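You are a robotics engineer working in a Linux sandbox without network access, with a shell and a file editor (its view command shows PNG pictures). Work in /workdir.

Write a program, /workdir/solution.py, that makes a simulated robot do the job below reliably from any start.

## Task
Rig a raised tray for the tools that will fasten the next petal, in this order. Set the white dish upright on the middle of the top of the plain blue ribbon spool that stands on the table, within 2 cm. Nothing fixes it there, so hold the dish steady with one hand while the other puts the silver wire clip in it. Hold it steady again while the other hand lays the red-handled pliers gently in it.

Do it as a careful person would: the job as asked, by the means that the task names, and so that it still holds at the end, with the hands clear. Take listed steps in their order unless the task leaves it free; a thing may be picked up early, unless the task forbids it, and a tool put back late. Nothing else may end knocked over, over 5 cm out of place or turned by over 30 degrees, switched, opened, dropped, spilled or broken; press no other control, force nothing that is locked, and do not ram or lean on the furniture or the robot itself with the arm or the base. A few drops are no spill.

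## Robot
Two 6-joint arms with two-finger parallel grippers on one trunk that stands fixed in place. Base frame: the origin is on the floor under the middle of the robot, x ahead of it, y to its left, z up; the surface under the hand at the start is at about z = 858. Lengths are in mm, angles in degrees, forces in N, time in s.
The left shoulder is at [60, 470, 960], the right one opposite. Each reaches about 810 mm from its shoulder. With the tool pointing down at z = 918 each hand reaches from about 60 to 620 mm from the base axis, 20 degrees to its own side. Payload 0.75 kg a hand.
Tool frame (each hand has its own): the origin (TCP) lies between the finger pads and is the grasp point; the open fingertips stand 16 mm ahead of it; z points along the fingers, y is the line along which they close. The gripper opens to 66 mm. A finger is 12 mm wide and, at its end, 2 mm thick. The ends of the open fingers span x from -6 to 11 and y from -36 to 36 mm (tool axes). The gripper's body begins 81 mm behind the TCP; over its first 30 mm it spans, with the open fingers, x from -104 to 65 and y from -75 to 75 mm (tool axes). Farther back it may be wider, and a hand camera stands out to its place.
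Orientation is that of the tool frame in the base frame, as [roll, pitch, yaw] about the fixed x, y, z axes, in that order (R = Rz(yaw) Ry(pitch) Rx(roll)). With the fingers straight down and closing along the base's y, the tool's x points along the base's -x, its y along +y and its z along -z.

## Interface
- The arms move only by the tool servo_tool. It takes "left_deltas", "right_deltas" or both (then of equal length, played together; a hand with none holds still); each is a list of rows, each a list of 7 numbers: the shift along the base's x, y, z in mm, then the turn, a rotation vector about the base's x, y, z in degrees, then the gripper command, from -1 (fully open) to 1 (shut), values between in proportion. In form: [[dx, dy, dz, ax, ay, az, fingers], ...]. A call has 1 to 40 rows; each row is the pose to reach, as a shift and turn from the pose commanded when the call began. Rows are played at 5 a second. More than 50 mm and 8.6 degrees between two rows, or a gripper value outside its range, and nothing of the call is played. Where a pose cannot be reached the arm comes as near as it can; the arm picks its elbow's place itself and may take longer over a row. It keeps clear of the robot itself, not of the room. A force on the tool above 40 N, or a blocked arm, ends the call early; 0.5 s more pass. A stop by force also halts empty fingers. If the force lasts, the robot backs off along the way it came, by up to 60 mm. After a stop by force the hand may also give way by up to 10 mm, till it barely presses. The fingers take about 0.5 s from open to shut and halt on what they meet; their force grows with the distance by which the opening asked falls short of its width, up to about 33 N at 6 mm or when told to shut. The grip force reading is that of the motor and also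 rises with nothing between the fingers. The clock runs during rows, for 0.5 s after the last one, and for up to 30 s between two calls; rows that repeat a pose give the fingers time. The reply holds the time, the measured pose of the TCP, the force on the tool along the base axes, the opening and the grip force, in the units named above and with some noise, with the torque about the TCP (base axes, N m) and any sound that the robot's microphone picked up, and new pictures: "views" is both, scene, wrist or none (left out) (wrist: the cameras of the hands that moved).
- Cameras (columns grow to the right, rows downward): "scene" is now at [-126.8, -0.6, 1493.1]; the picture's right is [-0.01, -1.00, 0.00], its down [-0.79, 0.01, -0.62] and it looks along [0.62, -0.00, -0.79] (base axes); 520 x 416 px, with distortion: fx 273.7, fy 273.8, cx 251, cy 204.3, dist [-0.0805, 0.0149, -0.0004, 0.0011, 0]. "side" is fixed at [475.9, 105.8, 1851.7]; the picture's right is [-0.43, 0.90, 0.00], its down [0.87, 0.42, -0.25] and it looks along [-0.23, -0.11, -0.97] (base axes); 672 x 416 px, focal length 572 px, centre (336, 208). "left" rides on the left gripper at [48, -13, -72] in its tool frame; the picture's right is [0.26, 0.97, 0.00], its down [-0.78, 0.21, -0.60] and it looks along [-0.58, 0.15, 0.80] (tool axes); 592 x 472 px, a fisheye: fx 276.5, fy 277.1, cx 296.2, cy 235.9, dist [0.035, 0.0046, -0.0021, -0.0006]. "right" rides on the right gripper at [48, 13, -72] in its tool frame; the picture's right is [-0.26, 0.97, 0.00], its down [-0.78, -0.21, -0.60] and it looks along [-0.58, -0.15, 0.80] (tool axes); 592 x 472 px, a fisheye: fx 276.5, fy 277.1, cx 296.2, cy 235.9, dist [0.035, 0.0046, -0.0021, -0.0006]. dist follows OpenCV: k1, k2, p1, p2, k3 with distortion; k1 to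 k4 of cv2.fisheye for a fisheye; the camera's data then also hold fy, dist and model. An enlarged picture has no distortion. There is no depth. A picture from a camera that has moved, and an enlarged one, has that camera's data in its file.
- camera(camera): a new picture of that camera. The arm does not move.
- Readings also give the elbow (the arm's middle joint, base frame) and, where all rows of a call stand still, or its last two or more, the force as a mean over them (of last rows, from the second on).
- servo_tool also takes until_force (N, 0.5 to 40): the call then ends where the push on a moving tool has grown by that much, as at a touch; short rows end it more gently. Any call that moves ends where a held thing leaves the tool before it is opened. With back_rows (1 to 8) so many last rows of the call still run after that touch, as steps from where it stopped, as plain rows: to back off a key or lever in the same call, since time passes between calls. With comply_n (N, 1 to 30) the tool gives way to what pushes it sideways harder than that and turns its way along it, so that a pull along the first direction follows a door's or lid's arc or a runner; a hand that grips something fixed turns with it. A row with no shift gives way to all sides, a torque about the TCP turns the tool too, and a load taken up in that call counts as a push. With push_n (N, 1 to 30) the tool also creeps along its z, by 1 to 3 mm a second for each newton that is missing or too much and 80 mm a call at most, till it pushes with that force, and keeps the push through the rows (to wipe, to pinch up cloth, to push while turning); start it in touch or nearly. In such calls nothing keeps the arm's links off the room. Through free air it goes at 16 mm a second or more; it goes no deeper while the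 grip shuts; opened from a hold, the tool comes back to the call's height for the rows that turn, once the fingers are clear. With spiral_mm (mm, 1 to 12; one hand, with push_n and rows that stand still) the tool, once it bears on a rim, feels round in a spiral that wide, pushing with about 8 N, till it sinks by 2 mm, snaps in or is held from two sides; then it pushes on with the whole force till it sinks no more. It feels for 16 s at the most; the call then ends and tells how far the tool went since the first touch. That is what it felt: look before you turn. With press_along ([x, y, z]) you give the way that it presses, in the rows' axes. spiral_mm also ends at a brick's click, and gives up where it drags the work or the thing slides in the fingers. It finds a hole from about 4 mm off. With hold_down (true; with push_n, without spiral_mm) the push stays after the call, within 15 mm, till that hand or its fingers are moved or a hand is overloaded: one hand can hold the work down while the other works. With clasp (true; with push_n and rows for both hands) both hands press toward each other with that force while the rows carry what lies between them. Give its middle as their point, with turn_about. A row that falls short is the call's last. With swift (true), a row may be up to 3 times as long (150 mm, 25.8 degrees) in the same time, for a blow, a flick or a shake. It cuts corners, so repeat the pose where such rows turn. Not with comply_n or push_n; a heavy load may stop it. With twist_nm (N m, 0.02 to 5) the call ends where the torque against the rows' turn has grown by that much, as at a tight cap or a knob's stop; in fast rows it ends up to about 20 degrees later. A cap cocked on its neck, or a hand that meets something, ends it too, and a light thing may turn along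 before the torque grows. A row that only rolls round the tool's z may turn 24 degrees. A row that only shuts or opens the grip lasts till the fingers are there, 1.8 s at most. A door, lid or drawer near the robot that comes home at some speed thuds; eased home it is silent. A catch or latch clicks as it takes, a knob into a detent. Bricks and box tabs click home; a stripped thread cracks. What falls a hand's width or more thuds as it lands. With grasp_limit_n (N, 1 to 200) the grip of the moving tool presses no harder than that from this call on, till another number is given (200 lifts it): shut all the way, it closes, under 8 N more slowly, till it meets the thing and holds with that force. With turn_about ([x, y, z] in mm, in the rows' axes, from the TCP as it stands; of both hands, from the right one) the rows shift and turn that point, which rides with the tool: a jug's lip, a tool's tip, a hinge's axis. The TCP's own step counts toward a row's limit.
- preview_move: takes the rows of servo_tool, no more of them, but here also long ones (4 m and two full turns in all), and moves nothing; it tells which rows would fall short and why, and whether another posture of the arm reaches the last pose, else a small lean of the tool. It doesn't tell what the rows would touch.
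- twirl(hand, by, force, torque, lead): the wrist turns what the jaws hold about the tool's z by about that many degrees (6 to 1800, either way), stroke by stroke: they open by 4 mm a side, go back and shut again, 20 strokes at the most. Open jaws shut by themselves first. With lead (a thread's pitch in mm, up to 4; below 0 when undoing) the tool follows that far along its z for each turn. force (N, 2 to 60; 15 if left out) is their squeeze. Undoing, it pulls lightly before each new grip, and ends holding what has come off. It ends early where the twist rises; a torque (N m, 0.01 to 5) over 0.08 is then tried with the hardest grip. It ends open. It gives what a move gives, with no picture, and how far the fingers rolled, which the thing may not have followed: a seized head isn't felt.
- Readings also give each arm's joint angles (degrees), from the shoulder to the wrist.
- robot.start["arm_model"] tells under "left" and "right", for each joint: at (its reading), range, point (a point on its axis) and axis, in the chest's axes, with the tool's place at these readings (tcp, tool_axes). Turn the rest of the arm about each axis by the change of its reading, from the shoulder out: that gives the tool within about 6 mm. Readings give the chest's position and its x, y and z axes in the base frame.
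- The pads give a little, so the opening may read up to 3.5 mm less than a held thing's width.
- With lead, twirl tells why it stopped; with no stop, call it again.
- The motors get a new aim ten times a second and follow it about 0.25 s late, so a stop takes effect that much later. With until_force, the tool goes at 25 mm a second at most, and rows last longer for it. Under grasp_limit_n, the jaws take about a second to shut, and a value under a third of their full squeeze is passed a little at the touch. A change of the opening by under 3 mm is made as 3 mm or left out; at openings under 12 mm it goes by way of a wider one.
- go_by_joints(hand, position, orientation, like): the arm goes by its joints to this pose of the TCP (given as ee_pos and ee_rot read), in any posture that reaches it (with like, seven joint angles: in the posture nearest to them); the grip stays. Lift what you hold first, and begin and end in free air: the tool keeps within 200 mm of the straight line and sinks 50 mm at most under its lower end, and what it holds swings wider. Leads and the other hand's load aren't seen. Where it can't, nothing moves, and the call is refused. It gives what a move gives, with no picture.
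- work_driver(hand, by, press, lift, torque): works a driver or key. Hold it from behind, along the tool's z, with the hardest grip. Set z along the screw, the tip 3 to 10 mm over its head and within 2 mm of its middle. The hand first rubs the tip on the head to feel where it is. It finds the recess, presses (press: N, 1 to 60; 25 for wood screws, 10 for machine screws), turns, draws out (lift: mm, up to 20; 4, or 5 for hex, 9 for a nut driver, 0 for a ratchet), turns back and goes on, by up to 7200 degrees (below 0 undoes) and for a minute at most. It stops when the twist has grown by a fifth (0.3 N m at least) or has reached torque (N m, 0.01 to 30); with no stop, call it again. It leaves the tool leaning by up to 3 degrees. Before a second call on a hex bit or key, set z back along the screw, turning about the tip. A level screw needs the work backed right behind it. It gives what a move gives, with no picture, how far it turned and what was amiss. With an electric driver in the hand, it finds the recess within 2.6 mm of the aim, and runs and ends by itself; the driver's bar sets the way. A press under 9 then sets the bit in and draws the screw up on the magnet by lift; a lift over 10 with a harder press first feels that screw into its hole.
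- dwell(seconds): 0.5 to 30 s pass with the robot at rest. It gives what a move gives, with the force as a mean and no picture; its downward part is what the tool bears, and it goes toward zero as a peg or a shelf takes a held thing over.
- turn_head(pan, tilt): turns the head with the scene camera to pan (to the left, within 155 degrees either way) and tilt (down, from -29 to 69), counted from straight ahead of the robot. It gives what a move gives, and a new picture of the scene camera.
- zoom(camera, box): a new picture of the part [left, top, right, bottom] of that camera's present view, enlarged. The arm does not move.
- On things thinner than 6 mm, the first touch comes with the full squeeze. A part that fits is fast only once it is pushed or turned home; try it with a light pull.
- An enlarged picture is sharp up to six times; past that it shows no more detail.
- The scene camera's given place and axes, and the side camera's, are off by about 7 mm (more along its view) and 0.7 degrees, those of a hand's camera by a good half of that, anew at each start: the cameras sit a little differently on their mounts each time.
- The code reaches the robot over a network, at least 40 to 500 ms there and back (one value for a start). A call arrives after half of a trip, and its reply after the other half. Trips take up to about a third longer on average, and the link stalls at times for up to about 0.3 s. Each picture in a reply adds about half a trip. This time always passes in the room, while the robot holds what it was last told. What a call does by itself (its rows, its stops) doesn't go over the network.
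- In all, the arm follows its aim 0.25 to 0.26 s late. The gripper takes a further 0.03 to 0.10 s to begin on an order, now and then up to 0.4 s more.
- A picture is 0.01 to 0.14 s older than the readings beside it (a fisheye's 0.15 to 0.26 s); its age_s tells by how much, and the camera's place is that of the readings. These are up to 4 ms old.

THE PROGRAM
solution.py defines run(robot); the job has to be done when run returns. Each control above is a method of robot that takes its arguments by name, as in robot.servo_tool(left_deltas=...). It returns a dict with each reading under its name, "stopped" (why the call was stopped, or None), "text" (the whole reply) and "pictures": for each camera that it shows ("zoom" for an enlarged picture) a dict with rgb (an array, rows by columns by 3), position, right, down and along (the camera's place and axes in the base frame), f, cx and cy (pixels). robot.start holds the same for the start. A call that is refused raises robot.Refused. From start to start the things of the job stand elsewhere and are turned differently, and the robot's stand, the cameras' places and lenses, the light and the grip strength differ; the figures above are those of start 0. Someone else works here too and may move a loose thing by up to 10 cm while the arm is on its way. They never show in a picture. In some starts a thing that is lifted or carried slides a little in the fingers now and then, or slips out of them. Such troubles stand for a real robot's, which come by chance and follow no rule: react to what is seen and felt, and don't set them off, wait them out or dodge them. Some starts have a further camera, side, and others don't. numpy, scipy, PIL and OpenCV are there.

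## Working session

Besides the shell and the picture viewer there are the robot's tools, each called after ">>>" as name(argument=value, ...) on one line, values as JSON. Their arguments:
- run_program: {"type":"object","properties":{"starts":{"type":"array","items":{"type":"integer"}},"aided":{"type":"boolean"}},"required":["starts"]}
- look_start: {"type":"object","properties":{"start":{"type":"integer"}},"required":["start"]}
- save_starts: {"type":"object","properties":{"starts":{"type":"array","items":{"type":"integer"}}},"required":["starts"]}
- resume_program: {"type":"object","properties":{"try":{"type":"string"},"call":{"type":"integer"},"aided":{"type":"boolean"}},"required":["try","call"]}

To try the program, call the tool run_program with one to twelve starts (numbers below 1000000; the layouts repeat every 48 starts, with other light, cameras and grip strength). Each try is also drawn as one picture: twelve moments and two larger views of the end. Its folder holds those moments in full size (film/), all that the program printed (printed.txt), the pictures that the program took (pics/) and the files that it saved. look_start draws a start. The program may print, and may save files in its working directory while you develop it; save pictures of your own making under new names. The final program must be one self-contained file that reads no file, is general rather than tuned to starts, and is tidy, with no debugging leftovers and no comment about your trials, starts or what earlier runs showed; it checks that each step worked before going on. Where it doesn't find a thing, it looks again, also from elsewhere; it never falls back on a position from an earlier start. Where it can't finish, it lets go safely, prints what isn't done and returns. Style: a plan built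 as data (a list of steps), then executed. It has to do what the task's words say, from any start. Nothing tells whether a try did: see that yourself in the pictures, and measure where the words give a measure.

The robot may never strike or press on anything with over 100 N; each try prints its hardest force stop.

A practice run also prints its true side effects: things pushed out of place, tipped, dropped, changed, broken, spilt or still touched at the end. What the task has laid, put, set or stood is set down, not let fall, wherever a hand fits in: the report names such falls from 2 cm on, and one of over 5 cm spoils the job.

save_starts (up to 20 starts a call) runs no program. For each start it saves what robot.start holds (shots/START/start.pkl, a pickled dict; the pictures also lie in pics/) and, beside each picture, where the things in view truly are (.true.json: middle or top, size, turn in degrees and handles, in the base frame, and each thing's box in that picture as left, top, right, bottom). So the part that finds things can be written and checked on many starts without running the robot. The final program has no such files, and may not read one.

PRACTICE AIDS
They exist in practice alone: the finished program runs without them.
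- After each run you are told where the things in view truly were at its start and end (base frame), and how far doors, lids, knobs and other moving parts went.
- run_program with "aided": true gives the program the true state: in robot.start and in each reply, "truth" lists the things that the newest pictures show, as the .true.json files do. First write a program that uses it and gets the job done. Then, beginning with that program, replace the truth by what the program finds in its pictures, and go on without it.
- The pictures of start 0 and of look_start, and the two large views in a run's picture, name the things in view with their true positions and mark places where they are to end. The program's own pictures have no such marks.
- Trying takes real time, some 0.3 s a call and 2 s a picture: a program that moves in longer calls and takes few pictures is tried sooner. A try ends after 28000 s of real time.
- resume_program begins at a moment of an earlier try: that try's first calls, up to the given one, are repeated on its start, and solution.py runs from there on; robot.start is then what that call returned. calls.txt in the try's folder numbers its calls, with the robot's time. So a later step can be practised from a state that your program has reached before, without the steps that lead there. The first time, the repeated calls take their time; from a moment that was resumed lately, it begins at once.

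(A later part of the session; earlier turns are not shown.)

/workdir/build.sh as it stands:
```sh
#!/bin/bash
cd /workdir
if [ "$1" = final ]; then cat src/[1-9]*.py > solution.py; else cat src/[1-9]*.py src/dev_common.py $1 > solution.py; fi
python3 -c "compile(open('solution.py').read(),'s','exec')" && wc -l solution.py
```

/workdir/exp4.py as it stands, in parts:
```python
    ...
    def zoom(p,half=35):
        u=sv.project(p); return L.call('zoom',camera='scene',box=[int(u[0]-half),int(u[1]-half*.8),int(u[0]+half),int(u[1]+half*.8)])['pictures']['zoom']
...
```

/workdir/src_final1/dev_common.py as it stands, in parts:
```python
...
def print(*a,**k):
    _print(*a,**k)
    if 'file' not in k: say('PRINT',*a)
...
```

View /workdir/v/a.png

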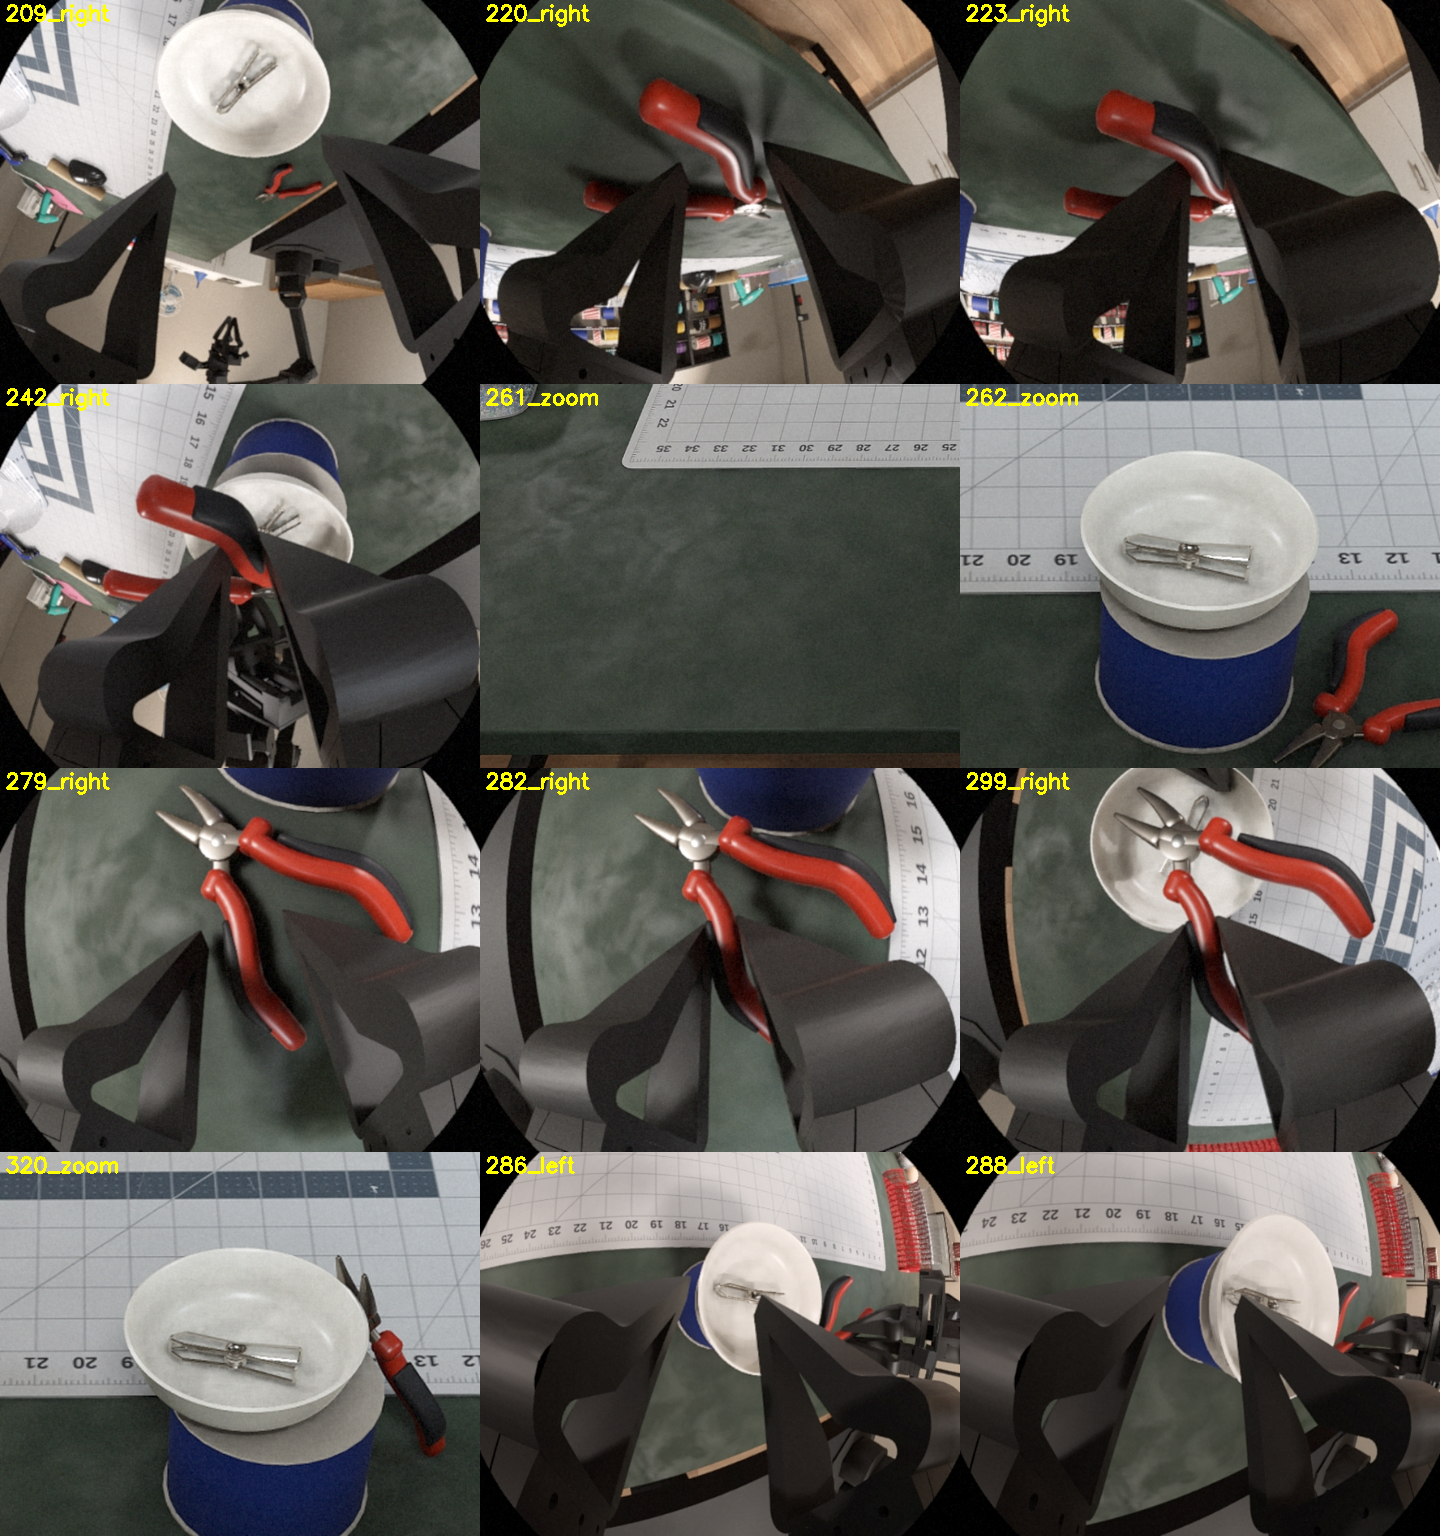

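```bash
cd /workdir && cat > solution.py <<'EOF'
def run(robot):
    r = robot.camera(camera="right")
    robot.camera(camera="left")
    r2 = robot.camera(camera="scene")
    for k in ("left", "right"):
        print(k, r[k + "_ee_pos"], r[k + "_ee_rot"], r[k + "_grip_width"])
    p = r2["pictures"]["scene"]
    robot.zoom(camera="scene", box=[230, 130, 350, 230])
EOF
```

```text
(no output)
```

>>> resume_program(try="026_start136", call=209, aided=true)

```text
start 136: the program crashed; ended at 530 s after 3 calls; force stops 0; side effects: pliers is still touched; dish is still touched; picture: runs/027_start136/film.png
truly, at the start (base frame, mm): sprinkle dish middle [388.0, -332.0, 875.0], turned 54.0 degrees; spare plain ribbon spool middle [475.0, -88.0, 892.0], turned -55.0 degrees; wire clip middle [340.0, 126.0, 863.0], turned 164.0 degrees; needle nose pliers middle [412.0, 219.0, 864.0], turned 69.0 degrees; wire clip jaw middle [339.0, 135.0, 863.0], turned to -0.0 degrees (shut 0.0, open 30.0); pliers handle middle [446.0, 196.0, 864.0], turned to -0.0 degrees (shut 0.0, open 17.0)
truly, at the end (base frame, mm): sprinkle dish middle [478.0, -83.0, 943.0], turned 55.0 degrees; spare plain ribbon spool middle [475.0, -88.0, 892.0], turned -55.0 degrees; wire clip middle [475.0, -77.0, 939.0], turned 79.0 degrees; needle nose pliers middle [494.0, -103.0, 958.0], turned 147.0 degrees; wire clip jaw middle [484.0, -75.0, 940.0], turned to -0.0 degrees (shut 0.0, open 30.0); pliers handle middle [521.0, -73.0, 966.0], turned to -0.0 degrees (shut 0.0, open 17.0); cutting mat middle [850.0, -50.0, 859.0], turned -90.0 degrees; zip tie middle [874.0, -144.0, 888.0]; left mouse button middle [697.0, 305.0, 884.0], slid to -0.0 (shut 0.0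, open 1.0); right mouse button middle [694.0, 333.0, 884.0], slid to -0.0 (shut 0.0, open 1.0); computer mouse middle [724.0, 322.0, 878.0], turned -84.0 degrees; mesh petal middle [872.0, -336.0, 884.0], its own corners [[875.0, -257.0, 879.0], [861.0, -410.0, 889.0], [871.0, -411.0, 895.0], [882.0, -258.0, 880.0]], 61% lying open
truly, parts that move: wire clip jaw turns from 0 (shut) to 30 (open) degrees: -0 at the start, -0 to 10.3 on the way, -0 at the end; pliers handle turns from 0 (shut) to 17 (open) degrees: -0 at the start, -0 to -0 on the way, -0 at the end; left mouse button slides from 0 (shut) to 1 (open) mm: -0 at the start, -0 to -0 on the way, -0 at the end; right mouse button slides from 0 (shut) to 1 (open) mm: -0 at the start, -0 to -0 on the way, -0 at the end
Traceback (most recent call last):
  File "solution.py", line 6, in run
    print(k, r[k + "_ee_pos"], r[k + "_ee_rot"], r[k + "_grip_width"])
             ~^^^^^^^^^^^^^^^
KeyError: 'left_ee_pos'
```

>>> resume_program(try="026_start136", call=211, aided=true)

```text
start 136: the program crashed; ended at 535 s after 3 calls; force stops 0; side effects: dish is still touched; picture: runs/028_start136/film.png
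truly, at the start (base frame, mm): sprinkle dish middle [388.0, -332.0, 875.0], turned 54.0 degrees; spare plain ribbon spool middle [475.0, -88.0, 892.0], turned -55.0 degrees; wire clip middle [340.0, 126.0, 863.0], turned 164.0 degrees; needle nose pliers middle [412.0, 219.0, 864.0], turned 69.0 degrees; wire clip jaw middle [339.0, 135.0, 863.0], turned to -0.0 degrees (shut 0.0, open 30.0); pliers handle middle [446.0, 196.0, 864.0], turned to -0.0 degrees (shut 0.0, open 17.0)
truly, at the end (base frame, mm): sprinkle dish middle [478.0, -83.0, 943.0], turned 55.0 degrees; spare plain ribbon spool middle [475.0, -88.0, 892.0], turned -55.0 degrees; needle nose pliers middle [493.0, -103.0, 958.0], turned 146.0 degrees; wire clip jaw middle [484.0, -75.0, 940.0], turned to -0.0 degrees (shut 0.0, open 30.0); pliers handle middle [521.0, -73.0, 967.0], turned to -0.0 degrees (shut 0.0, open 17.0); cutting mat middle [850.0, -50.0, 859.0], turned -90.0 degrees; zip tie middle [874.0, -144.0, 888.0]; left mouse button middle [697.0, 305.0, 884.0], slid to -0.0 (shut 0.0, open 1.0); right mouse button middle [694.0, 333.0, 884.0], slid to -0.0 (shut 0.0, open 1.0); computer mouse middle [724.0, 322.0, 878.0], turned -84.0 degrees; mesh petal middle [872.0, -336.0, 884.0], its own corners [[875.0, -257.0, 879.0], [861.0, -410.0, 889.0], [871.0, -411.0, 895.0], [882.0, -258.0, 880.0]], 61% lying open
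truly, parts that move: wire clip jaw turns from 0 (shut) to 30 (open) degrees: -0 at the start, -0 to -0 on the way, -0 at the end; pliers handle turns from 0 (shut) to 17 (open) degrees: -0 at the start, -0 to -0 on the way, -0 at the end; left mouse button slides from 0 (shut) to 1 (open) mm: -0 at the start, -0 to -0 on the way, -0 at the end; right mouse button slides from 0 (shut) to 1 (open) mm: -0 at the start, -0 to -0 on the way, -0 at the end
Traceback (most recent call last):
  File "solution.py", line 6, in run
    print(k, r[k + "_ee_pos"], r[k + "_ee_rot"], r[k + "_grip_width"])
             ~^^^^^^^^^^^^^^^
KeyError: 'left_ee_pos'
```

>>> resume_program(try="026_start136", call=212, aided=true)

```text
start 136: the program crashed; ended at 538 s after 3 calls; force stops 0; side effects: dish is still touched; picture: runs/029_start136/film.png
truly, at the start (base frame, mm): sprinkle dish middle [388.0, -332.0, 875.0], turned 54.0 degrees; spare plain ribbon spool middle [475.0, -88.0, 892.0], turned -55.0 degrees; wire clip middle [340.0, 126.0, 863.0], turned 164.0 degrees; needle nose pliers middle [412.0, 219.0, 864.0], turned 69.0 degrees; wire clip jaw middle [339.0, 135.0, 863.0], turned to -0.0 degrees (shut 0.0, open 30.0); pliers handle middle [446.0, 196.0, 864.0], turned to -0.0 degrees (shut 0.0, open 17.0)
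truly, at the end (base frame, mm): sprinkle dish middle [477.0, -83.0, 943.0], turned 55.0 degrees; spare plain ribbon spool middle [475.0, -88.0, 892.0], turned -55.0 degrees; needle nose pliers middle [493.0, -103.0, 958.0], turned 146.0 degrees; wire clip jaw middle [484.0, -75.0, 940.0], turned to -0.0 degrees (shut 0.0, open 30.0); pliers handle middle [521.0, -73.0, 967.0], turned to -0.0 degrees (shut 0.0, open 17.0); cutting mat middle [850.0, -50.0, 859.0], turned -90.0 degrees; zip tie middle [874.0, -144.0, 888.0]; left mouse button middle [697.0, 305.0, 884.0], slid to -0.0 (shut 0.0, open 1.0); right mouse button middle [694.0, 333.0, 884.0], slid to -0.0 (shut 0.0, open 1.0); computer mouse middle [724.0, 322.0, 878.0], turned -84.0 degrees; mesh petal middle [872.0, -336.0, 884.0], its own corners [[875.0, -257.0, 879.0], [861.0, -410.0, 889.0], [871.0, -411.0, 895.0], [882.0, -258.0, 880.0]], 61% lying open
truly, parts that move: wire clip jaw turns from 0 (shut) to 30 (open) degrees: -0 at the start, -0 to -0 on the way, -0 at the end; pliers handle turns from 0 (shut) to 17 (open) degrees: -0 at the start, -0 to -0 on the way, -0 at the end; left mouse button slides from 0 (shut) to 1 (open) mm: -0 at the start, -0 to -0 on the way, -0 at the end; right mouse button slides from 0 (shut) to 1 (open) mm: -0 at the start, -0 to -0 on the way, -0 at the end
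Traceback (most recent call last):
  File "solution.py", line 6, in run
    print(k, r[k + "_ee_pos"], r[k + "_ee_rot"], r[k + "_grip_width"])
             ~^^^^^^^^^^^^^^^
KeyError: 'left_ee_pos'
```

>>> resume_program(try="026_start136", call=213, aided=true)

```text
start 136: the program crashed; ended at 546 s after 3 calls; force stops 0; side effects: dish is still touched; picture: runs/030_start136/film.png
truly, at the start (base frame, mm): sprinkle dish middle [388.0, -332.0, 875.0], turned 54.0 degrees; spare plain ribbon spool middle [475.0, -88.0, 892.0], turned -55.0 degrees; wire clip middle [340.0, 126.0, 863.0], turned 164.0 degrees; needle nose pliers middle [412.0, 219.0, 864.0], turned 69.0 degrees; wire clip jaw middle [339.0, 135.0, 863.0], turned to -0.0 degrees (shut 0.0, open 30.0); pliers handle middle [446.0, 196.0, 864.0], turned to -0.0 degrees (shut 0.0, open 17.0)
truly, at the end (base frame, mm): sprinkle dish middle [477.0, -83.0, 944.0], turned 55.0 degrees; spare plain ribbon spool middle [475.0, -87.0, 892.0], turned -55.0 degrees; wire clip middle [476.0, -78.0, 940.0], turned 78.0 degrees; needle nose pliers middle [439.0, -182.0, 864.0], turned 124.0 degrees; wire clip jaw middle [484.0, -76.0, 940.0], turned to -0.0 degrees (shut 0.0, open 30.0); pliers handle middle [477.0, -166.0, 864.0], turned to -0.0 degrees (shut 0.0, open 17.0); cutting mat middle [850.0, -50.0, 859.0], turned -90.0 degrees; zip tie middle [874.0, -144.0, 888.0]; left mouse button middle [697.0, 305.0, 884.0], slid to -0.0 (shut 0.0, open 1.0); right mouse button middle [694.0, 333.0, 884.0], slid to -0.0 (shut 0.0, open 1.0); computer mouse middle [724.0, 322.0, 878.0], turned -84.0 degrees
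truly, parts that move: wire clip jaw turns from 0 (shut) to 30 (open) degrees: -0 at the start, -0 to -0 on the way, -0 at the end; pliers handle turns from 0 (shut) to 17 (open) degrees: -0 at the start, -0 to -0 on the way, -0 at the end; left mouse button slides from 0 (shut) to 1 (open) mm: -0 at the start, -0 to -0 on the way, -0 at the end; right mouse button slides from 0 (shut) to 1 (open) mm: -0 at the start, -0 to -0 on the way, -0 at the end
Traceback (most recent call last):
  File "solution.py", line 6, in run
    print(k, r[k + "_ee_pos"], r[k + "_ee_rot"], r[k + "_grip_width"])
             ~^^^^^^^^^^^^^^^
KeyError: 'left_ee_pos'
```

```bash
cd /workdir && ./build.sh final; ls runs | tail -5
```

```text
1828 solution.py
026_start141
027_start136
028_start136
029_start136
030_start136
```

```bash
cd /workdir && ls && cat build.sh && wc -l src/*.py && cat src/70_room.py
```

```text
an1.py
an10.py
an11.py
an12.py
an13.py
an14.py
an15.py
an16.py
an17.py
an18.py
an19.py
an2.py
an20.py
an21.py
an22.py
an23.py
an24.py
an25.py
an3.py
an4.py
an5.py
an6.py
an7.py
an8.py
an9.py
base.py
build.sh
cal0.pkl
cal2.pkl
cal5.pkl
crop.py
dev.py
dev.txt
dev_far.py
e1.py
e2.py
e3.py
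e4.py
e5.py
e6.py
e7.py
ed.py
exp1.py
exp2.py
exp3.py
exp4.py
exp5.py
fing.pkl
mont.py
p0.txt
p1.txt
pics
rep.py
runs
shots
show.py
solution.py
src
src_011
src_013
src_014
src_016
src_023
src_final1
start0
summ.py
t1.py
t10.py
t11.py
t12.py
t13.py
t14.py
t15.py
t16.py
t17.py
t2.py
t3.py
t4.py
t5.py
t6.py
t7.py
t8.py
t9.py
v
#!/bin/bash
cd /workdir
if [ "$1" = final ]; then cat src/[1-9]*.py > solution.py; else cat src/[1-9]*.py src/dev_common.py $1 > solution.py; fi
python3 -c "compile(open('solution.py').read(),'s','exec')" && wc -l solution.py
  128 src/10_geometry.py
  119 src/20_view.py
  199 src/30_round.py
  129 src/40_tools.py
  339 src/50_arm.py
  262 src/60_plan.py
  228 src/70_room.py
  424 src/80_job.py
  109 src/dev_common.py
 1937 total
# ----------------------------------------------------------------------------
# The room: where things are, and ways between them
# ----------------------------------------------------------------------------
ROOM_WANTED = np.array([18.0, 28.0, 35.0, 0.0])  # to the table, to spool and dish, to the other arm, to the reach's end
HEAD_LOOKS = (  # pan, tilt, and the middles of the close-ups
    (0.0, 50.0, [(405.0, y) for y in (-290.0, 0.0, 290.0)]),
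    (18.0, 44.0, [(x, y) for x in (300.0, 520.0) for y in (120.0, 380.0)]),
    (-18.0, 44.0, [(x, y) for x in (300.0, 520.0) for y in (-120.0, -380.0)]))
HAND_LOOKS = ((330.0, 280.0), (500.0, 280.0), (500.0, 100.0), (350.0, 60.0))  # of the left hand; the right mirrors them


def pillar_points(foot, radius, height):
    ring = heading(np.arange(0.0, 360.0, 15.0)) * radius
    return foot.apply(np.vstack([ring + UP * z for z in np.linspace(0.0, height, 3)]))


def bare_spots(views):
    """Places on the table with nothing in sight within a tool's length."""
    plane = Map(views, upright(WORK_MIDDLE), WORK_HALF, 3.0)
    ground = cv2.medianBlur(np.clip(plane.rgb, 0, 255).astype(np.uint8), 41).astype(np.float32)
    odd = np.abs(plane.rgb - ground).mean(-1) > 0.35 * (ground.mean(-1) + 25.0)
    odd &= cv2.dilate(redness(plane.rgb), np.ones((31, 31), np.uint8)) < 0.6
    disc = cv2.getStructuringElement(cv2.MORPH_ELLIPSE, (51, 51))
    plain = (plane.seen & ~odd).astype(np.float32)
    bare = cv2.filter2D(plain, -1, disc / disc.sum(), borderType=cv2.BORDER_CONSTANT) > 0.97
    return plane.points[::14, ::14][bare[::14, ::14]]


class Room:
    """What is known of the things, the head that looks for them, and safe ways for the arms."""

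    def __init__(self, link, arms):
        self.link, self.arms = link, arms
        self.spool = self.dish = None
        self.head_picture = None
        self.head_shift = np.zeros(3)
        self.overview = []

    @property
    def stacked(self):
        return self.dish is not None and self.dish.p[2] > TABLE + SPOOL_HEIGHT / 2

    def hulls(self):
        """Points around the spool and the dish, as far as they are known."""
        things = ((self.spool, SPOOL_RADIUS, SPOOL_HEIGHT), (self.dish, DISH_RADIUS, DISH_HEIGHT))
        return [pillar_points(foot, radius + 4.0, height + 3.0) for foot, radius, height in things if foot]

    def aim_head(self, pan, tilt):
        self.head_picture = self.link.call("turn_head", pan=pan, tilt=tilt)["pictures"]["scene"]

    def close_up(self, point, half):
        """An enlarged view of the head's camera, `half` mm to each side of a point."""
        wide = View(self.head_picture, upright(self.head_shift))
        size = half / wide.pixel_size(point) * np.array([1.0, 0.8])
        middle = np.clip(wide.project(point), size, wide.free.shape[::-1] - size)
        box = [int(edge) for edge in np.r_[middle - size, middle + size]]
        view = View(self.link.call("zoom", camera="scene", box=box)["pictures"]["zoom"], upright(self.head_shift))
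        for arm in self.arms:
            view.hide(arm.shape() + [0, 0, 0, 8.0])
        return view

    def head_look(self, pan, tilt, middles):
        self.aim_head(pan, tilt)
        return [self.close_up(on_table(middle).p, 195.0) for middle in middles]

    def vantages(self):
        """Views of the table: first the head's overview, then from elsewhere."""
        yield self.overview
        for look in HEAD_LOOKS[1:]:
            views = self.head_look(*look)
            self.aim_head(*HEAD_LOOKS[0][:2])
            yield views
        for arm in self.arms:
            for x, y in HAND_LOOKS:
                middle = np.array([x, y * arm.side, TABLE + 165.0])
                away = azimuth(middle - arm.shoulder)
                self.travel(arm, raised(arm, Pose(middle, tool_axes(away, 10.0, away + 180.0)), 0.0))
                yield [arm.look()]
            self.travel(arm, rest_pose(arm))

    def search(self, name, find):
        """Look for a thing from one vantage after the other."""
        for views in self.vantages():
            found = find(views)
            if found is not None:
                self.withdraw()
                return found
        raise Trouble(f"there is no sign of the {name}")

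    def level_head(self, view, spool):
        """Slide the head's camera along its line of sight till the spool that it sees stands on the table."""
        ray = spool.p - view.pose.p
        shift = ray * (TABLE - spool.p[2]) / ray[2]
        self.head_shift = self.head_shift + shift
        for other in self.overview:
            other.pose = other.pose.shifted(shift)
        return on_table(spool.p + shift)

    def spot_spool(self):
        """Look closely for the bare spool near where it was. Returns whether it is there."""
        view = self.close_up(self.spool.p + UP * SPOOL_HEIGHT / 2, 150.0)
        spool = find_bare_spool([view], self.spool, 170.0)
        if spool is not None:
            self.spool = on_table(onto_level(view, spool.p, TABLE))
        return spool is not None

    def spot_stack(self):
        """Look for the dish on top of the spool. Returns whether it is there."""
        top = self.spool.shifted(UP * SPOOL_HEIGHT)
        view = self.close_up(top.p, 115.0)
        dish = follow_dish(view, top, 10.0, 2.0, 0.65)
        if dish is None:
            dish = find_dish(self.overview, top, 170.0)
            if dish is None:
                return False
            view = self.close_up(dish.p, 115.0)
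            dish = fit_outline(view, dish, dish_outline)[0]
        if abs(dish.p[2] - top.p[2]) > 16.0:
            return False
        middle = onto_level(view, dish.apply(UP * DISH_HEIGHT), top.p[2] + DISH_HEIGHT)
        spool = follow_spool_under(view, dish, on_table(middle), 14.0)
        if spool is None:
            return False
        self.spool = on_table(onto_level(view, spool.apply(UP * SPOOL_HEIGHT / 2), TABLE + SPOOL_HEIGHT / 2))
        self.dish = Pose(middle - dish.R[:, 2] * DISH_HEIGHT, dish.R if dish.tilt > 8.0 else np.eye(3))
        return True

    def survey(self):
        """Clear the head's view and find the spool and the dish."""
        self.withdraw()
        self.overview = self.head_look(*HEAD_LOOKS[0])
        if self.spool is not None and self.spot_stack():
            return
        whole = upright(WORK_MIDDLE), WORK_HALF + SPOOL_HEIGHT
        spool = find_bare_spool(self.overview, *whole)
        if spool is not None and self.spool is None:
            self.spool = self.level_head(most_central(self.overview, spool.p), spool)
        else:
            self.spool = on_table((spool or self.search("spool", lambda views: find_bare_spool(views, *whole))).p)
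        self.dish = None
        hulls = self.hulls()
        dish = self.search("dish", lambda views: find_dish([view.without(hulls) for view in views], *whole))
        self.dish = on_table(dish.p)

    def find_on_table(self, tool, views):
        """A tool that lies on the table, or None. The pliers' steel is not to be taken for the clip."""
        whole = upright(WORK_MIDDLE), WORK_HALF
        views = [view.without(self.hulls()) for view in views]
        pliers = find_pliers(views, *whole)
        if tool is PLIERS:
            return pliers
        hulls = [pliers.apply(list(product((-95.0, PLIERS_NOSE + 8.0), (-24.0, 24.0), (-8.0, 8.0))))] if pliers else []
        return find_clip([view.without(hulls) for view in views], *whole)

    def gap_to_things(self, balls):
        return min(gap_to_spool(balls, self.spool) if self.spool else np.inf,
                   gap_to_dish(balls, self.dish) if self.dish else np.inf)

    def margins(self, arm, pose, other):
        balls = arm.shape(pose)
        return np.array([gap_to_table(balls), self.gap_to_things(balls), gap_between(balls, other), arm.ease(pose)])

    def routes(self, arm, goal):
        """Lists of stops on the way to a goal, the lowest and shortest first."""
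        def at_least(pose, height):
            rise = TABLE + height - lowest(arm.shape(pose))
            return raised(arm, pose, rise) if rise > 3.0 else pose

        start = arm.pose
        first, last = arm.unfold(start), arm.unfold(goal)
        floor = lowest(arm.shape(start))
        yield [goal]
        for height in (45.0, 95.0, 130.0, 165.0, 210.0):
            for share in (0.8, 0.65, 0.5, 0.35, 0.2) if arm.load and floor < TABLE + 60.0 else ():
                climb = arm.fold(first + share * (last - first))
                climb = climb.shifted(UP * (floor - lowest(arm.shape(climb))))
                yield [climb, at_least(climb, height), at_least(goal, height), goal]
            yield [at_least(start, height), at_least(goal, height), goal]
        start, over = at_least(start, 150.0), at_least(goal, 150.0)
        for share in (0.35, 0.7):
            yield [start, start.shifted(share * (over.p - start.p)), over, goal]
            yield [start, over.shifted(share * (start.p - over.p)), over, goal]
        yield [start, rest_pose(arm), over, goal]

    def travel(self, arm, goal):
        """Take an arm to a pose, clear of the table, the things and the other arm."""
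        other = arm.other.shape()
        needed = np.min([ROOM_WANTED, self.margins(arm, arm.pose, other), self.margins(arm, goal, other)], 0) - 3.0
        best, least = None, 10.0
        for stops in self.routes(arm, goal):
            legs = [(a, b) for a, b in zip([arm.pose] + stops, stops) if np.abs(a.way_to(b)).max() > 2.0]
            poses = [pose for leg in legs for pose in arm.path(*leg, 30.0)] + [goal]
            shortfall = np.max([needed - self.margins(arm, pose, other) for pose in poses])
            if shortfall < least - 1.0:
                best, least = legs, shortfall
            if least <= 1.0:
                break
        if best is None:
            raise Trouble(f"the {arm.name} arm finds no clear way")
        for _, stop in best:
            arm.move(stop, 18.0 if arm.load else 28.0)

    def waiting_place(self, arm, goal, keep_off):
        """Where a hand can wait with its load: low, with the wrist as at its goal, and clear of some balls."""
        def merit(pose):
            margins = np.r_[self.margins(arm, pose, keep_off), min(map(arm.ease, arm.path(pose, goal, 90.0)))]
            way = level_distance(arm.pose.p, pose.p) + 1.5 * level_distance(pose.p, goal.p) + 4.0 * pose.p[2]
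            turning = np.linalg.norm((arm.unfold(pose) - arm.unfold(goal))[3:])
            enough = np.array([18.0, 32.0, 50.0, 20.0, 10.0])
            return comfort(margins, enough).sum() - way / 300.0 - (turning / 40.0) ** 2

        places = []
        for toward, distance, height in product(AZIMUTHS[::2], (120.0, 170.0, 230.0), (32.0, 130.0)):
            point = goal.p + heading(toward) * distance
            if np.all(np.abs(point - WORK_MIDDLE)[:2] < WORK_HALF - 40.0):
                swing = azimuth(point - arm.shoulder) - azimuth(goal.p - arm.shoulder)
                spot = Pose(point, turn(UP * swing) @ goal.R)
                places.append(raised(arm, spot, TABLE + height - lowest(arm.shape(spot))))
        return max(places, key=merit)

    def withdraw(self):
        """Both arms to their places of rest, the one farther from the spool first."""
        middle = self.spool.p if self.spool else WORK_MIDDLE
        for arm in sorted(self.arms, key=lambda arm: -np.linalg.norm(arm.pose.p - middle)):
            if np.linalg.norm(arm.pose.p - rest_pose(arm).p) > 25.0:
                self.travel(arm, rest_pose(arm))
```

```bash
cd /workdir && cat src/80_job.py
```

```text
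# ----------------------------------------------------------------------------
# The steps of the job
# ----------------------------------------------------------------------------
CENTRED_WITHIN = (9.0, 12.5, 17.0)  # with no, one and both tools in the dish: each hold may shift it a little
ON_THE_RIM = Pose(np.array([14.0, 0.0, 37.5]), turn([0.0, 3.0, 0.0]))  # the pliers, when laid too far forward
IN_SIGHT = np.array([15.0, 0.0, 75.0])  # where, in the tool's frame, the open hand sees the whole dish


class Job:
    def __init__(self, robot):
        self.link = Link(robot)
        self.arms = left, right = Arm(self.link, "left"), Arm(self.link, "right")
        left.other, right.other = right, left
        self.room = Room(self.link, self.arms)
        self.offered = {}  # the moves by which tools have been brought over the dish
        self.detours = {CLIP.name: 0, PLIERS.name: 0}
        self.lying = self.move = self.lay_gauge = self.laid_at = None
        self.variations = cycle((0.0, 0.0, 20.0, -20.0, 40.0))  # turns of the hand, so that a new try is a new view
        self.contents = NO_BALLS  # the tool that was laid last

    # -- What is done --------------------------------------------------------
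    def dish_is_set(self):
        room = self.room
        return room.stacked and room.dish.tilt < 8.0 and level_distance(room.dish.p, room.spool.p) < 28.0

    def dish_is_centred(self):
        return level_distance(self.room.dish.p, self.room.spool.p) < CENTRED_WITHIN[len(self.offered)]

    def is_in_dish(self, tool):
        """The pliers may hide the clip, but they are only laid once that has been seen in the dish."""
        room = self.room
        if tool.name not in self.offered or not room.stacked:
            return False
        view = room.close_up(room.dish.p + UP * 20.0, 110.0)
        return shows_pliers_in(view, room.dish) or tool is CLIP and shows_clip_in(view, room.dish)

    def pliers_are_seated(self):
        """Whether the pliers dip into the dish rather than lie level on its rim."""
        dish = upright(self.room.dish.p, self.offered[PLIERS.name].goal.yaw)
        view = self.room.close_up(dish.p + UP * 20.0, 110.0)
        seated, level = (fit_pliers(view, dish @ pose, [8.0, 8.0, 0.0, 0.0, 0.0, 8.0])[1]
                         for pose in (PLIERS.rest, ON_THE_RIM))
        return level < max(seated - 0.01, 0.85)

    # -- Gauging the hands ---------------------------------------------------
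    def gauge_hand(self, arm):
        """Learn how a hand and its camera truly stand, from two looks at the spool."""
        room = self.room
        top = room.spool.p + UP * SPOOL_HEIGHT
        toward = azimuth(arm.shoulder - top)
        axes = tool_axes(toward + 180.0 + next(self.variations), 30.0, toward)
        arm.set_opening(FULL_OPENING)
        sights = []
        for aside in (-40.0, 40.0, 0.0):
            if len(sights) < 2:
                room.travel(arm, facing(arm, top, [0.0, aside * arm.side, 105.0], axes))
                view = arm.look()
                spool = find_bare_spool([view], room.spool, 90.0)
                sights += [(arm.pose, view, spool)] if spool else []
        if len(sights) < 2:
            raise Trouble(f"the {arm.name} hand does not see the spool")
        hands, views, spools = zip(*sights)
        change = arm.gauge_camera(hands, views)
        first, last = (spool.shifted(hand.R @ change) for hand, spool in zip(hands, spools))
        if max(level_distance(first.p, last.p), level_distance(last.p, room.spool.p) / 4.0) > 12.0:
            raise Trouble("the spool is not where it was")
        step = hands[1].p - hands[0].p
        arm.correct(last, room.spool, wrap(azimuth(step) - azimuth(step + first.p - last.p)))
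        room.travel(arm, rest_pose(arm))
        before = room.spool
        if not room.spot_spool() or level_distance(before.p, room.spool.p) > 5.0:
            raise Trouble("the spool is not where it was")
        arm.gauged = True

    def gauge_hands(self):
        for arm in self.arms:
            if not arm.gauged and not self.room.stacked:
                self.gauge_hand(arm)

    # -- The dish ------------------------------------------------------------
    def sight_dish(self, arm, view):
        """Bring an arm's idea of where the standing dish is in line with its camera."""
        room = self.room
        seen = follow_dish(view, room.dish, 11.0, 4.0)
        if seen is None:
            raise Trouble("the dish is not where it was")
        if not room.stacked:
            room.dish = on_table(seen.p)
        arm.correct(seen, room.dish)

    def pinch_dish(self, arm, pinch):
        room, grip = self.room, dish_grip(pinch)
        arm.failures.append(room.dish @ grip)
        arm.set_opening(DISH_OPENING)
        room.travel(arm, raised(arm, (room.dish @ grip).backed(45.0), 22.0))
        self.sight_dish(arm, arm.look())
        arm.move((room.dish @ grip).backed(34.0), 10.0)
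        self.sight_dish(arm, arm.look())
        pose = room.dish @ grip
        arm.way_out = off_the_wall(pose)
        arm.move(pose.backed(24.0), 6.0)
        arm.settle(pose.backed(24.0), 2.0)
        arm.move(pose, 5.0)
        arm.settle(pose, 2.5)
        arm.relax()
        arm.shut()
        if not 0.7 < arm.opening < 9.0:
            raise Trouble(f"the {arm.name} hand missed the wall of the dish")
        arm.failures.pop()

    def dish_in_hand(self, arm, view):
        """Check that the dish is still held, and see how it sits in the fingers."""
        expected = arm.pose @ arm.load.pose
        seen = follow_dish(view, expected, 7.0, 5.0)
        if arm.opening < 0.7 or not (seen or shows_china(view, expected)):
            raise Trouble("the dish is not in the fingers")
        arm.load = arm.load._replace(pose=arm.pose.inverse() @ (seen or expected))

    def take_dish(self):
        room = self.room
        self.move = move = plan_dish(self.arms, room.dish, room.spool)
        if move.arm is None:
            raise Trouble("the dish is out of reach")
        arm = move.arm
        self.pinch_dish(arm, move.pinch)
        arm.load, room.dish = Load(move.grip.inverse(), DISH_BALLS, arm.pose), None
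        arm.move(raised(arm, arm.pose, 26.0), 8.0)
        self.dish_in_hand(arm, arm.look())

    def sight_spool(self, arm, reach):
        """Correct an arm by the spool that its camera sees under the carried dish. Returns whether it is there."""
        room = self.room
        view = arm.look()
        self.dish_in_hand(arm, view)
        seen = follow_spool_under(view, arm.pose @ arm.load.pose, room.spool, reach)
        if seen is not None:
            arm.correct(upright(seen.p), room.spool)
        return seen is not None

    def set_dish(self):
        room, arm = self.room, self.move.arm

        def hand_pose(rise):
            top = on_table(room.spool.p, self.move.goal.yaw, SPOOL_HEIGHT + rise)
            return top @ arm.load.pose.inverse()

        arm.failures.append(hand_pose(0.0))
        for _ in range(3):
            room.travel(arm, raised(arm, hand_pose(0.0), 22.0))
            if self.sight_spool(arm, 9.0):
                break
            room.travel(arm, raised(arm, arm.load.home, 26.0))
            if not room.spot_spool():
                raise Trouble("the spool is not where it was")
        else:
            raise Trouble("the spool is not under the dish")
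        arm.move(hand_pose(12.0), 6.0)
        arm.settle(hand_pose(12.0), 2.0)
        if not self.sight_spool(arm, 5.0):
            raise Trouble("the spool is not under the dish")
        if not arm.lower(hand_pose(0.0), 7.0, 22.0):
            raise Trouble("the spool does not take the dish")
        arm.failures.pop()
        arm.load, room.dish = None, room.spool.shifted(UP * SPOOL_HEIGHT)
        arm.way_out = off_the_wall(arm.pose)

    def centre_dish(self):
        """Slide the dish to the middle of the spool."""
        room = self.room
        move = plan_slide(self.arms, room.dish, self.contents)
        if move.merit == -np.inf:
            raise Trouble("the dish is out of reach")
        self.pinch_dish(move.arm, move.pinch)
        centred = room.spool.shifted(UP * SPOOL_HEIGHT)
        move.arm.move(move.arm.pose.shifted(centred.p - room.dish.p + UP), 3.0)
        room.dish, move.arm.way_out = centred, off_the_wall(move.arm.pose)

    def hold_dish(self):
        """The free hand takes hold of the dish, once the hand with the tool is out of its way."""
        room, arm = self.room, self.move.arm
        hold = room.dish @ dish_grip(self.move.pinch)
        needs = np.vstack([arm.other.balls(pose) for pose in (hold, raised(arm.other, hold.backed(45.0), 60.0))])
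        room.travel(arm, room.waiting_place(arm, self.move.goal @ self.move.grip, needs))
        self.pinch_dish(arm.other, self.move.pinch)

    def release_dish(self):
        for arm in self.arms:
            if arm.way_out is not None and arm.load is None:
                arm.open_gently(DISH_OPENING)
                arm.move(arm.way_out, 6.0)
                arm.way_out = None

    # -- The tools -----------------------------------------------------------
    def choose_way(self, tool):
        """Find the tool and settle on a way into the dish, first putting it down more handily if need be."""
        room = self.room
        self.lying = room.search(tool.name, partial(room.find_on_table, tool))
        planner = ToolPlanner(self.arms, tool, room.spool, room.dish)
        self.move = planner.direct(self.lying)
        if self.move.merit < -7.0 and self.detours[tool.name] < 3:
            views = [view.without(room.hulls()) for view in room.overview]
            detour = planner.detour(self.lying, bare_spots(views))
            if detour.merit > self.move.merit + 3.0:
                self.move = detour
                self.take_tool(tool)
                self.put_down(detour.arm, detour.goal @ detour.grip)
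                detour.arm.failures.pop()
                self.detours[tool.name] += 1
                room.survey()
                return self.choose_way(tool)
        if self.move.arm is None:
            raise Trouble(f"no hand can take the {tool.name} to the dish")

    def gauge_at_dish(self):
        """While it is empty, learn how the hand truly stands in the posture in which it will lay the tool down."""
        room, arm = self.room, self.move.arm
        axes = (self.move.goal @ self.move.grip).R
        arm.set_opening(FULL_OPENING)
        room.travel(arm, facing(arm, room.dish.p + UP * DISH_HEIGHT, IN_SIGHT, axes))
        self.sight_dish(arm, arm.look())
        self.lay_gauge = arm.true_shift, arm.true_turn

    def sight_tool(self, arm, tool):
        """See from close by where the tool lies. Returns whether it was recognised."""
        expected = self.lying
        seen = tool.find([arm.look().without(self.room.hulls())], on_table(expected.p), 95.0)
        if seen is None:
            return False
        if tool is CLIP and abs(wrap(seen.yaw - expected.yaw)) > 90.0:
            seen = seen @ turned(UP * 180.0)
        if level_distance(seen.p, expected.p) > 45.0 or abs(wrap(seen.yaw - expected.yaw)) > 22.0:
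            raise Trouble(f"something has moved the {tool.name}")
        arm.true_shift = arm.true_shift + UP * (TABLE + tool.half_height - seen.p[2])
        self.lying = on_table(seen.p, seen.yaw, tool.half_height)
        if self.room.gap_to_things(arm.balls(self.lying @ self.move.grip, tool.openings[0])) < -4.0:
            raise Trouble(f"there is no room to take the {tool.name} this way")
        return True

    def touch_table(self, arm, pose):
        """Bring the fingertips down to the table, under a pose of the hand."""
        pose = pose.shifted(UP * (TABLE - fingertip_height(pose, arm.opening)))
        if not arm.lower(pose, 11.0, 28.0):
            raise Trouble(f"the {arm.name} hand does not feel the table")
        arm.true_shift = arm.true_shift + UP * np.clip(pose.p[2] - arm.pose.p[2], -8.0, 14.0)

    def take_tool(self, tool):
        room, arm, grip = self.room, self.move.arm, self.move.grip
        arm.failures.append(self.lying @ grip)
        arm.set_opening(FULL_OPENING)
        room.travel(arm, raised(arm, self.lying @ grip, 65.0))
        if not self.sight_tool(arm, tool):
            raise Trouble(f"the {arm.name} hand does not see the {tool.name}")
        arm.set_opening(tool.openings[0])
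        for _ in range(3):
            arm.move((self.lying @ grip).shifted(UP * 30.0), 10.0)
            self.sight_tool(arm, tool)
            arm.way_out = (self.lying @ grip).shifted(UP * 32.0)
            self.touch_table(arm, self.lying @ grip)
            self.sight_tool(arm, tool)
            miss = (self.lying.inverse() @ arm.pose).way_to(grip)
            across = unit(grip.R[:, 1] * [1.0, 1.0, 0.0])
            along = np.cross(across, UP)
            if abs(miss[:3] @ along) < 5.0 and abs(miss[:3] @ across) < 7.0 and miss[2] > -7.0 and abs(miss[5]) < 9.0:
                break
        else:
            raise Trouble(f"the fingers do not get round the {tool.name}")
        for opening in tool.openings[1:]:
            arm.set_opening(opening)
            arm.touch_down(12.0)
        arm.shut()
        if not tool.widths[0] < arm.opening < tool.widths[1]:
            raise Trouble(f"the {arm.name} hand missed the {tool.name}")
        in_hand = grip.shifted(-along * (miss[:3] @ along)).inverse()
        arm.load, arm.way_out = Load(in_hand, tool.balls, arm.pose), None
        arm.move(raised(arm, arm.pose, 32.0), 8.0)
        self.tool_in_hand(arm, tool, arm.look())

    def tool_in_hand(self, arm, tool, view):
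        """Check that the tool is still held, and see how the pliers sit in the fingers."""
        if not tool.widths[0] < arm.opening < tool.widths[1]:
            raise Trouble(f"the {arm.name} hand has lost the {tool.name}")
        if tool is PLIERS:
            seen, match = fit_pliers(view, arm.pose @ arm.load.pose, [4.0, 4.0, 4.0, 3.0, 3.0, 3.0])
            if match < 0.75:
                raise Trouble("the pliers do not sit in the fingers as they should")
            arm.load = arm.load._replace(pose=arm.pose.inverse() @ seen)

    def lay_tool(self, tool):
        room, arm, goal = self.room, self.move.arm, self.move.goal
        clear = room.dish.p[2] + DISH_HEIGHT - lowest(place_balls(goal, tool.balls))

        def hand_pose():
            planned = goal @ self.move.grip
            return planned.shifted(goal.p - (planned @ arm.load.pose).p)

        self.offered[tool.name], self.laid_at = self.move, None
        arm.true_shift, arm.true_turn = self.lay_gauge
        room.travel(arm, raised(arm, hand_pose(), clear + 22.0))
        view = arm.look()
        self.tool_in_hand(arm, tool, view)
        view.hide(arm.shape()[len(arm.balls()):] + [0, 0, 0, 3.0])
        seen = follow_dish(view, room.dish, 3.0, 1.5, 0.35)
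        if seen is not None:
            arm.correct(upright(seen.p), room.dish)
        arm.way_out = raised(arm, hand_pose(), clear + 15.0)
        arm.move(raised(arm, hand_pose(), clear + 4.0), 6.0)
        arm.lower(hand_pose(), 21.0, 34.0)
        arm.failures.pop()
        arm.load, self.contents = None, place_balls(goal, tool.balls)
        self.lay_gauge, self.laid_at = (arm.true_shift, arm.true_turn), arm.pose.shifted(-room.dish.p)

    def seat_pliers(self):
        """Take the handle again where it was let go, and draw the pliers back till their nose is clear of the rim."""
        if self.laid_at is None:
            raise Trouble("the pliers have slipped onto the rim")
        self.move = self.offered[PLIERS.name]
        room, arm = self.room, self.move.arm
        self.pinch_dish(arm.other, self.move.pinch)
        arm.true_shift, arm.true_turn = self.lay_gauge
        pose = self.laid_at.shifted(room.dish.p)
        arm.set_opening(PLIERS.openings[0])
        room.travel(arm, raised(arm, pose, 45.0))
        arm.way_out = arm.pose
        arm.move(pose, 5.0)
        arm.relax()
        arm.shut()
        if not PLIERS.widths[0] < arm.opening < PLIERS.widths[1]:
            raise Trouble(f"the {arm.name} hand missed the pliers")
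        arm.move(arm.pose.shifted(2.0 * UP - 13.0 * heading(self.move.goal.yaw)), 3.0)

    def release_tool(self, tool):
        arm = self.move.arm
        arm.open_gently(max(tool.release, arm.opening + 10.0))
        arm.move(arm.way_out, 6.0)
        arm.way_out = None
        self.room.travel(arm, rest_pose(arm))

    def put_down(self, arm, pose):
        """Set what the hand carries down at a pose of the hand, and let go of it."""
        self.room.travel(arm, raised(arm, pose, 28.0))
        arm.lower(pose, 12.0, 30.0)
        arm.load = None
        arm.open_gently(min(arm.opening + 22.0, FULL_OPENING))
        arm.move(raised(arm, arm.pose.backed(10.0), 30.0), 8.0)
        arm.way_out = None

    def let_go_safely(self):
        """After trouble: put back what is still carried, then free both hands, the one at the dish last."""
        for arm in 2 * sorted(self.arms, key=lambda arm: (arm.load is None, arm.opening < 9.0)):
            try:
                if arm.load and arm.opening > 0.7:
                    if arm.way_out is not None:
                        arm.move(arm.way_out, 6.0)
                    self.put_down(arm, arm.load.home)
                elif arm.load:
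                    arm.load = None
                    arm.move(raised(arm, arm.pose, 40.0), 8.0)
                elif arm.way_out is not None:
                    if arm.opening > 0.7:
                        arm.open_gently(min(arm.opening + 17.0, FULL_OPENING) if arm.grip > 0.9 else arm.opening)
                    arm.move(arm.way_out, 6.0)
                arm.way_out = None
                if arm.other.load:
                    self.room.travel(arm, rest_pose(arm))
            except Trouble as trouble:
                print(f"While letting go: {trouble}.")


# ----------------------------------------------------------------------------
# The plan
# ----------------------------------------------------------------------------
Stage = namedtuple("Stage", "aim is_done steps")
PLAN = [
    Stage("the dish stands on the spool", Job.dish_is_set, [
        Job.gauge_hands,
        Job.take_dish,
        Job.set_dish,
        Job.release_dish]),
    Stage("the dish is on the spool's middle", Job.dish_is_centred, [
        Job.centre_dish,
        Job.release_dish]),
    Stage("the clip is in the dish", partial(Job.is_in_dish, tool=CLIP), [
        partial(Job.choose_way, tool=CLIP),
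        Job.gauge_at_dish,
        partial(Job.take_tool, tool=CLIP),
        Job.hold_dish,
        partial(Job.lay_tool, tool=CLIP),
        partial(Job.release_tool, tool=CLIP),
        Job.release_dish]),
    Stage("the pliers lie in the dish", partial(Job.is_in_dish, tool=PLIERS), [
        partial(Job.choose_way, tool=PLIERS),
        Job.gauge_at_dish,
        partial(Job.take_tool, tool=PLIERS),
        Job.hold_dish,
        partial(Job.lay_tool, tool=PLIERS),
        partial(Job.release_tool, tool=PLIERS),
        Job.release_dish]),
    Stage("the pliers' nose is down in the dish", Job.pliers_are_seated, [
        Job.seat_pliers,
        partial(Job.release_tool, tool=PLIERS),
        Job.release_dish]),
]
ROUNDS = 14


def run(robot):
    """Look what is done, work through the first stage that is not, and so on till all are."""
    job = Job(robot)
    to_do = PLAN
    for rounds_left in range(ROUNDS, -1, -1):
        try:
            job.room.survey()
            to_do = list(dropwhile(lambda stage: stage.is_done(job), PLAN))
            if not to_do or not rounds_left:
                break
            for step in to_do[0].steps:
                step(job)
        except Trouble as trouble:
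            print(f"Trouble: {trouble}.")
            job.let_go_safely()
    for stage in to_do:
        print(f"Not done: {stage.aim}.")
    if not to_do:
        print("Done: the dish stands on the spool with the clip and the pliers in it.")
```

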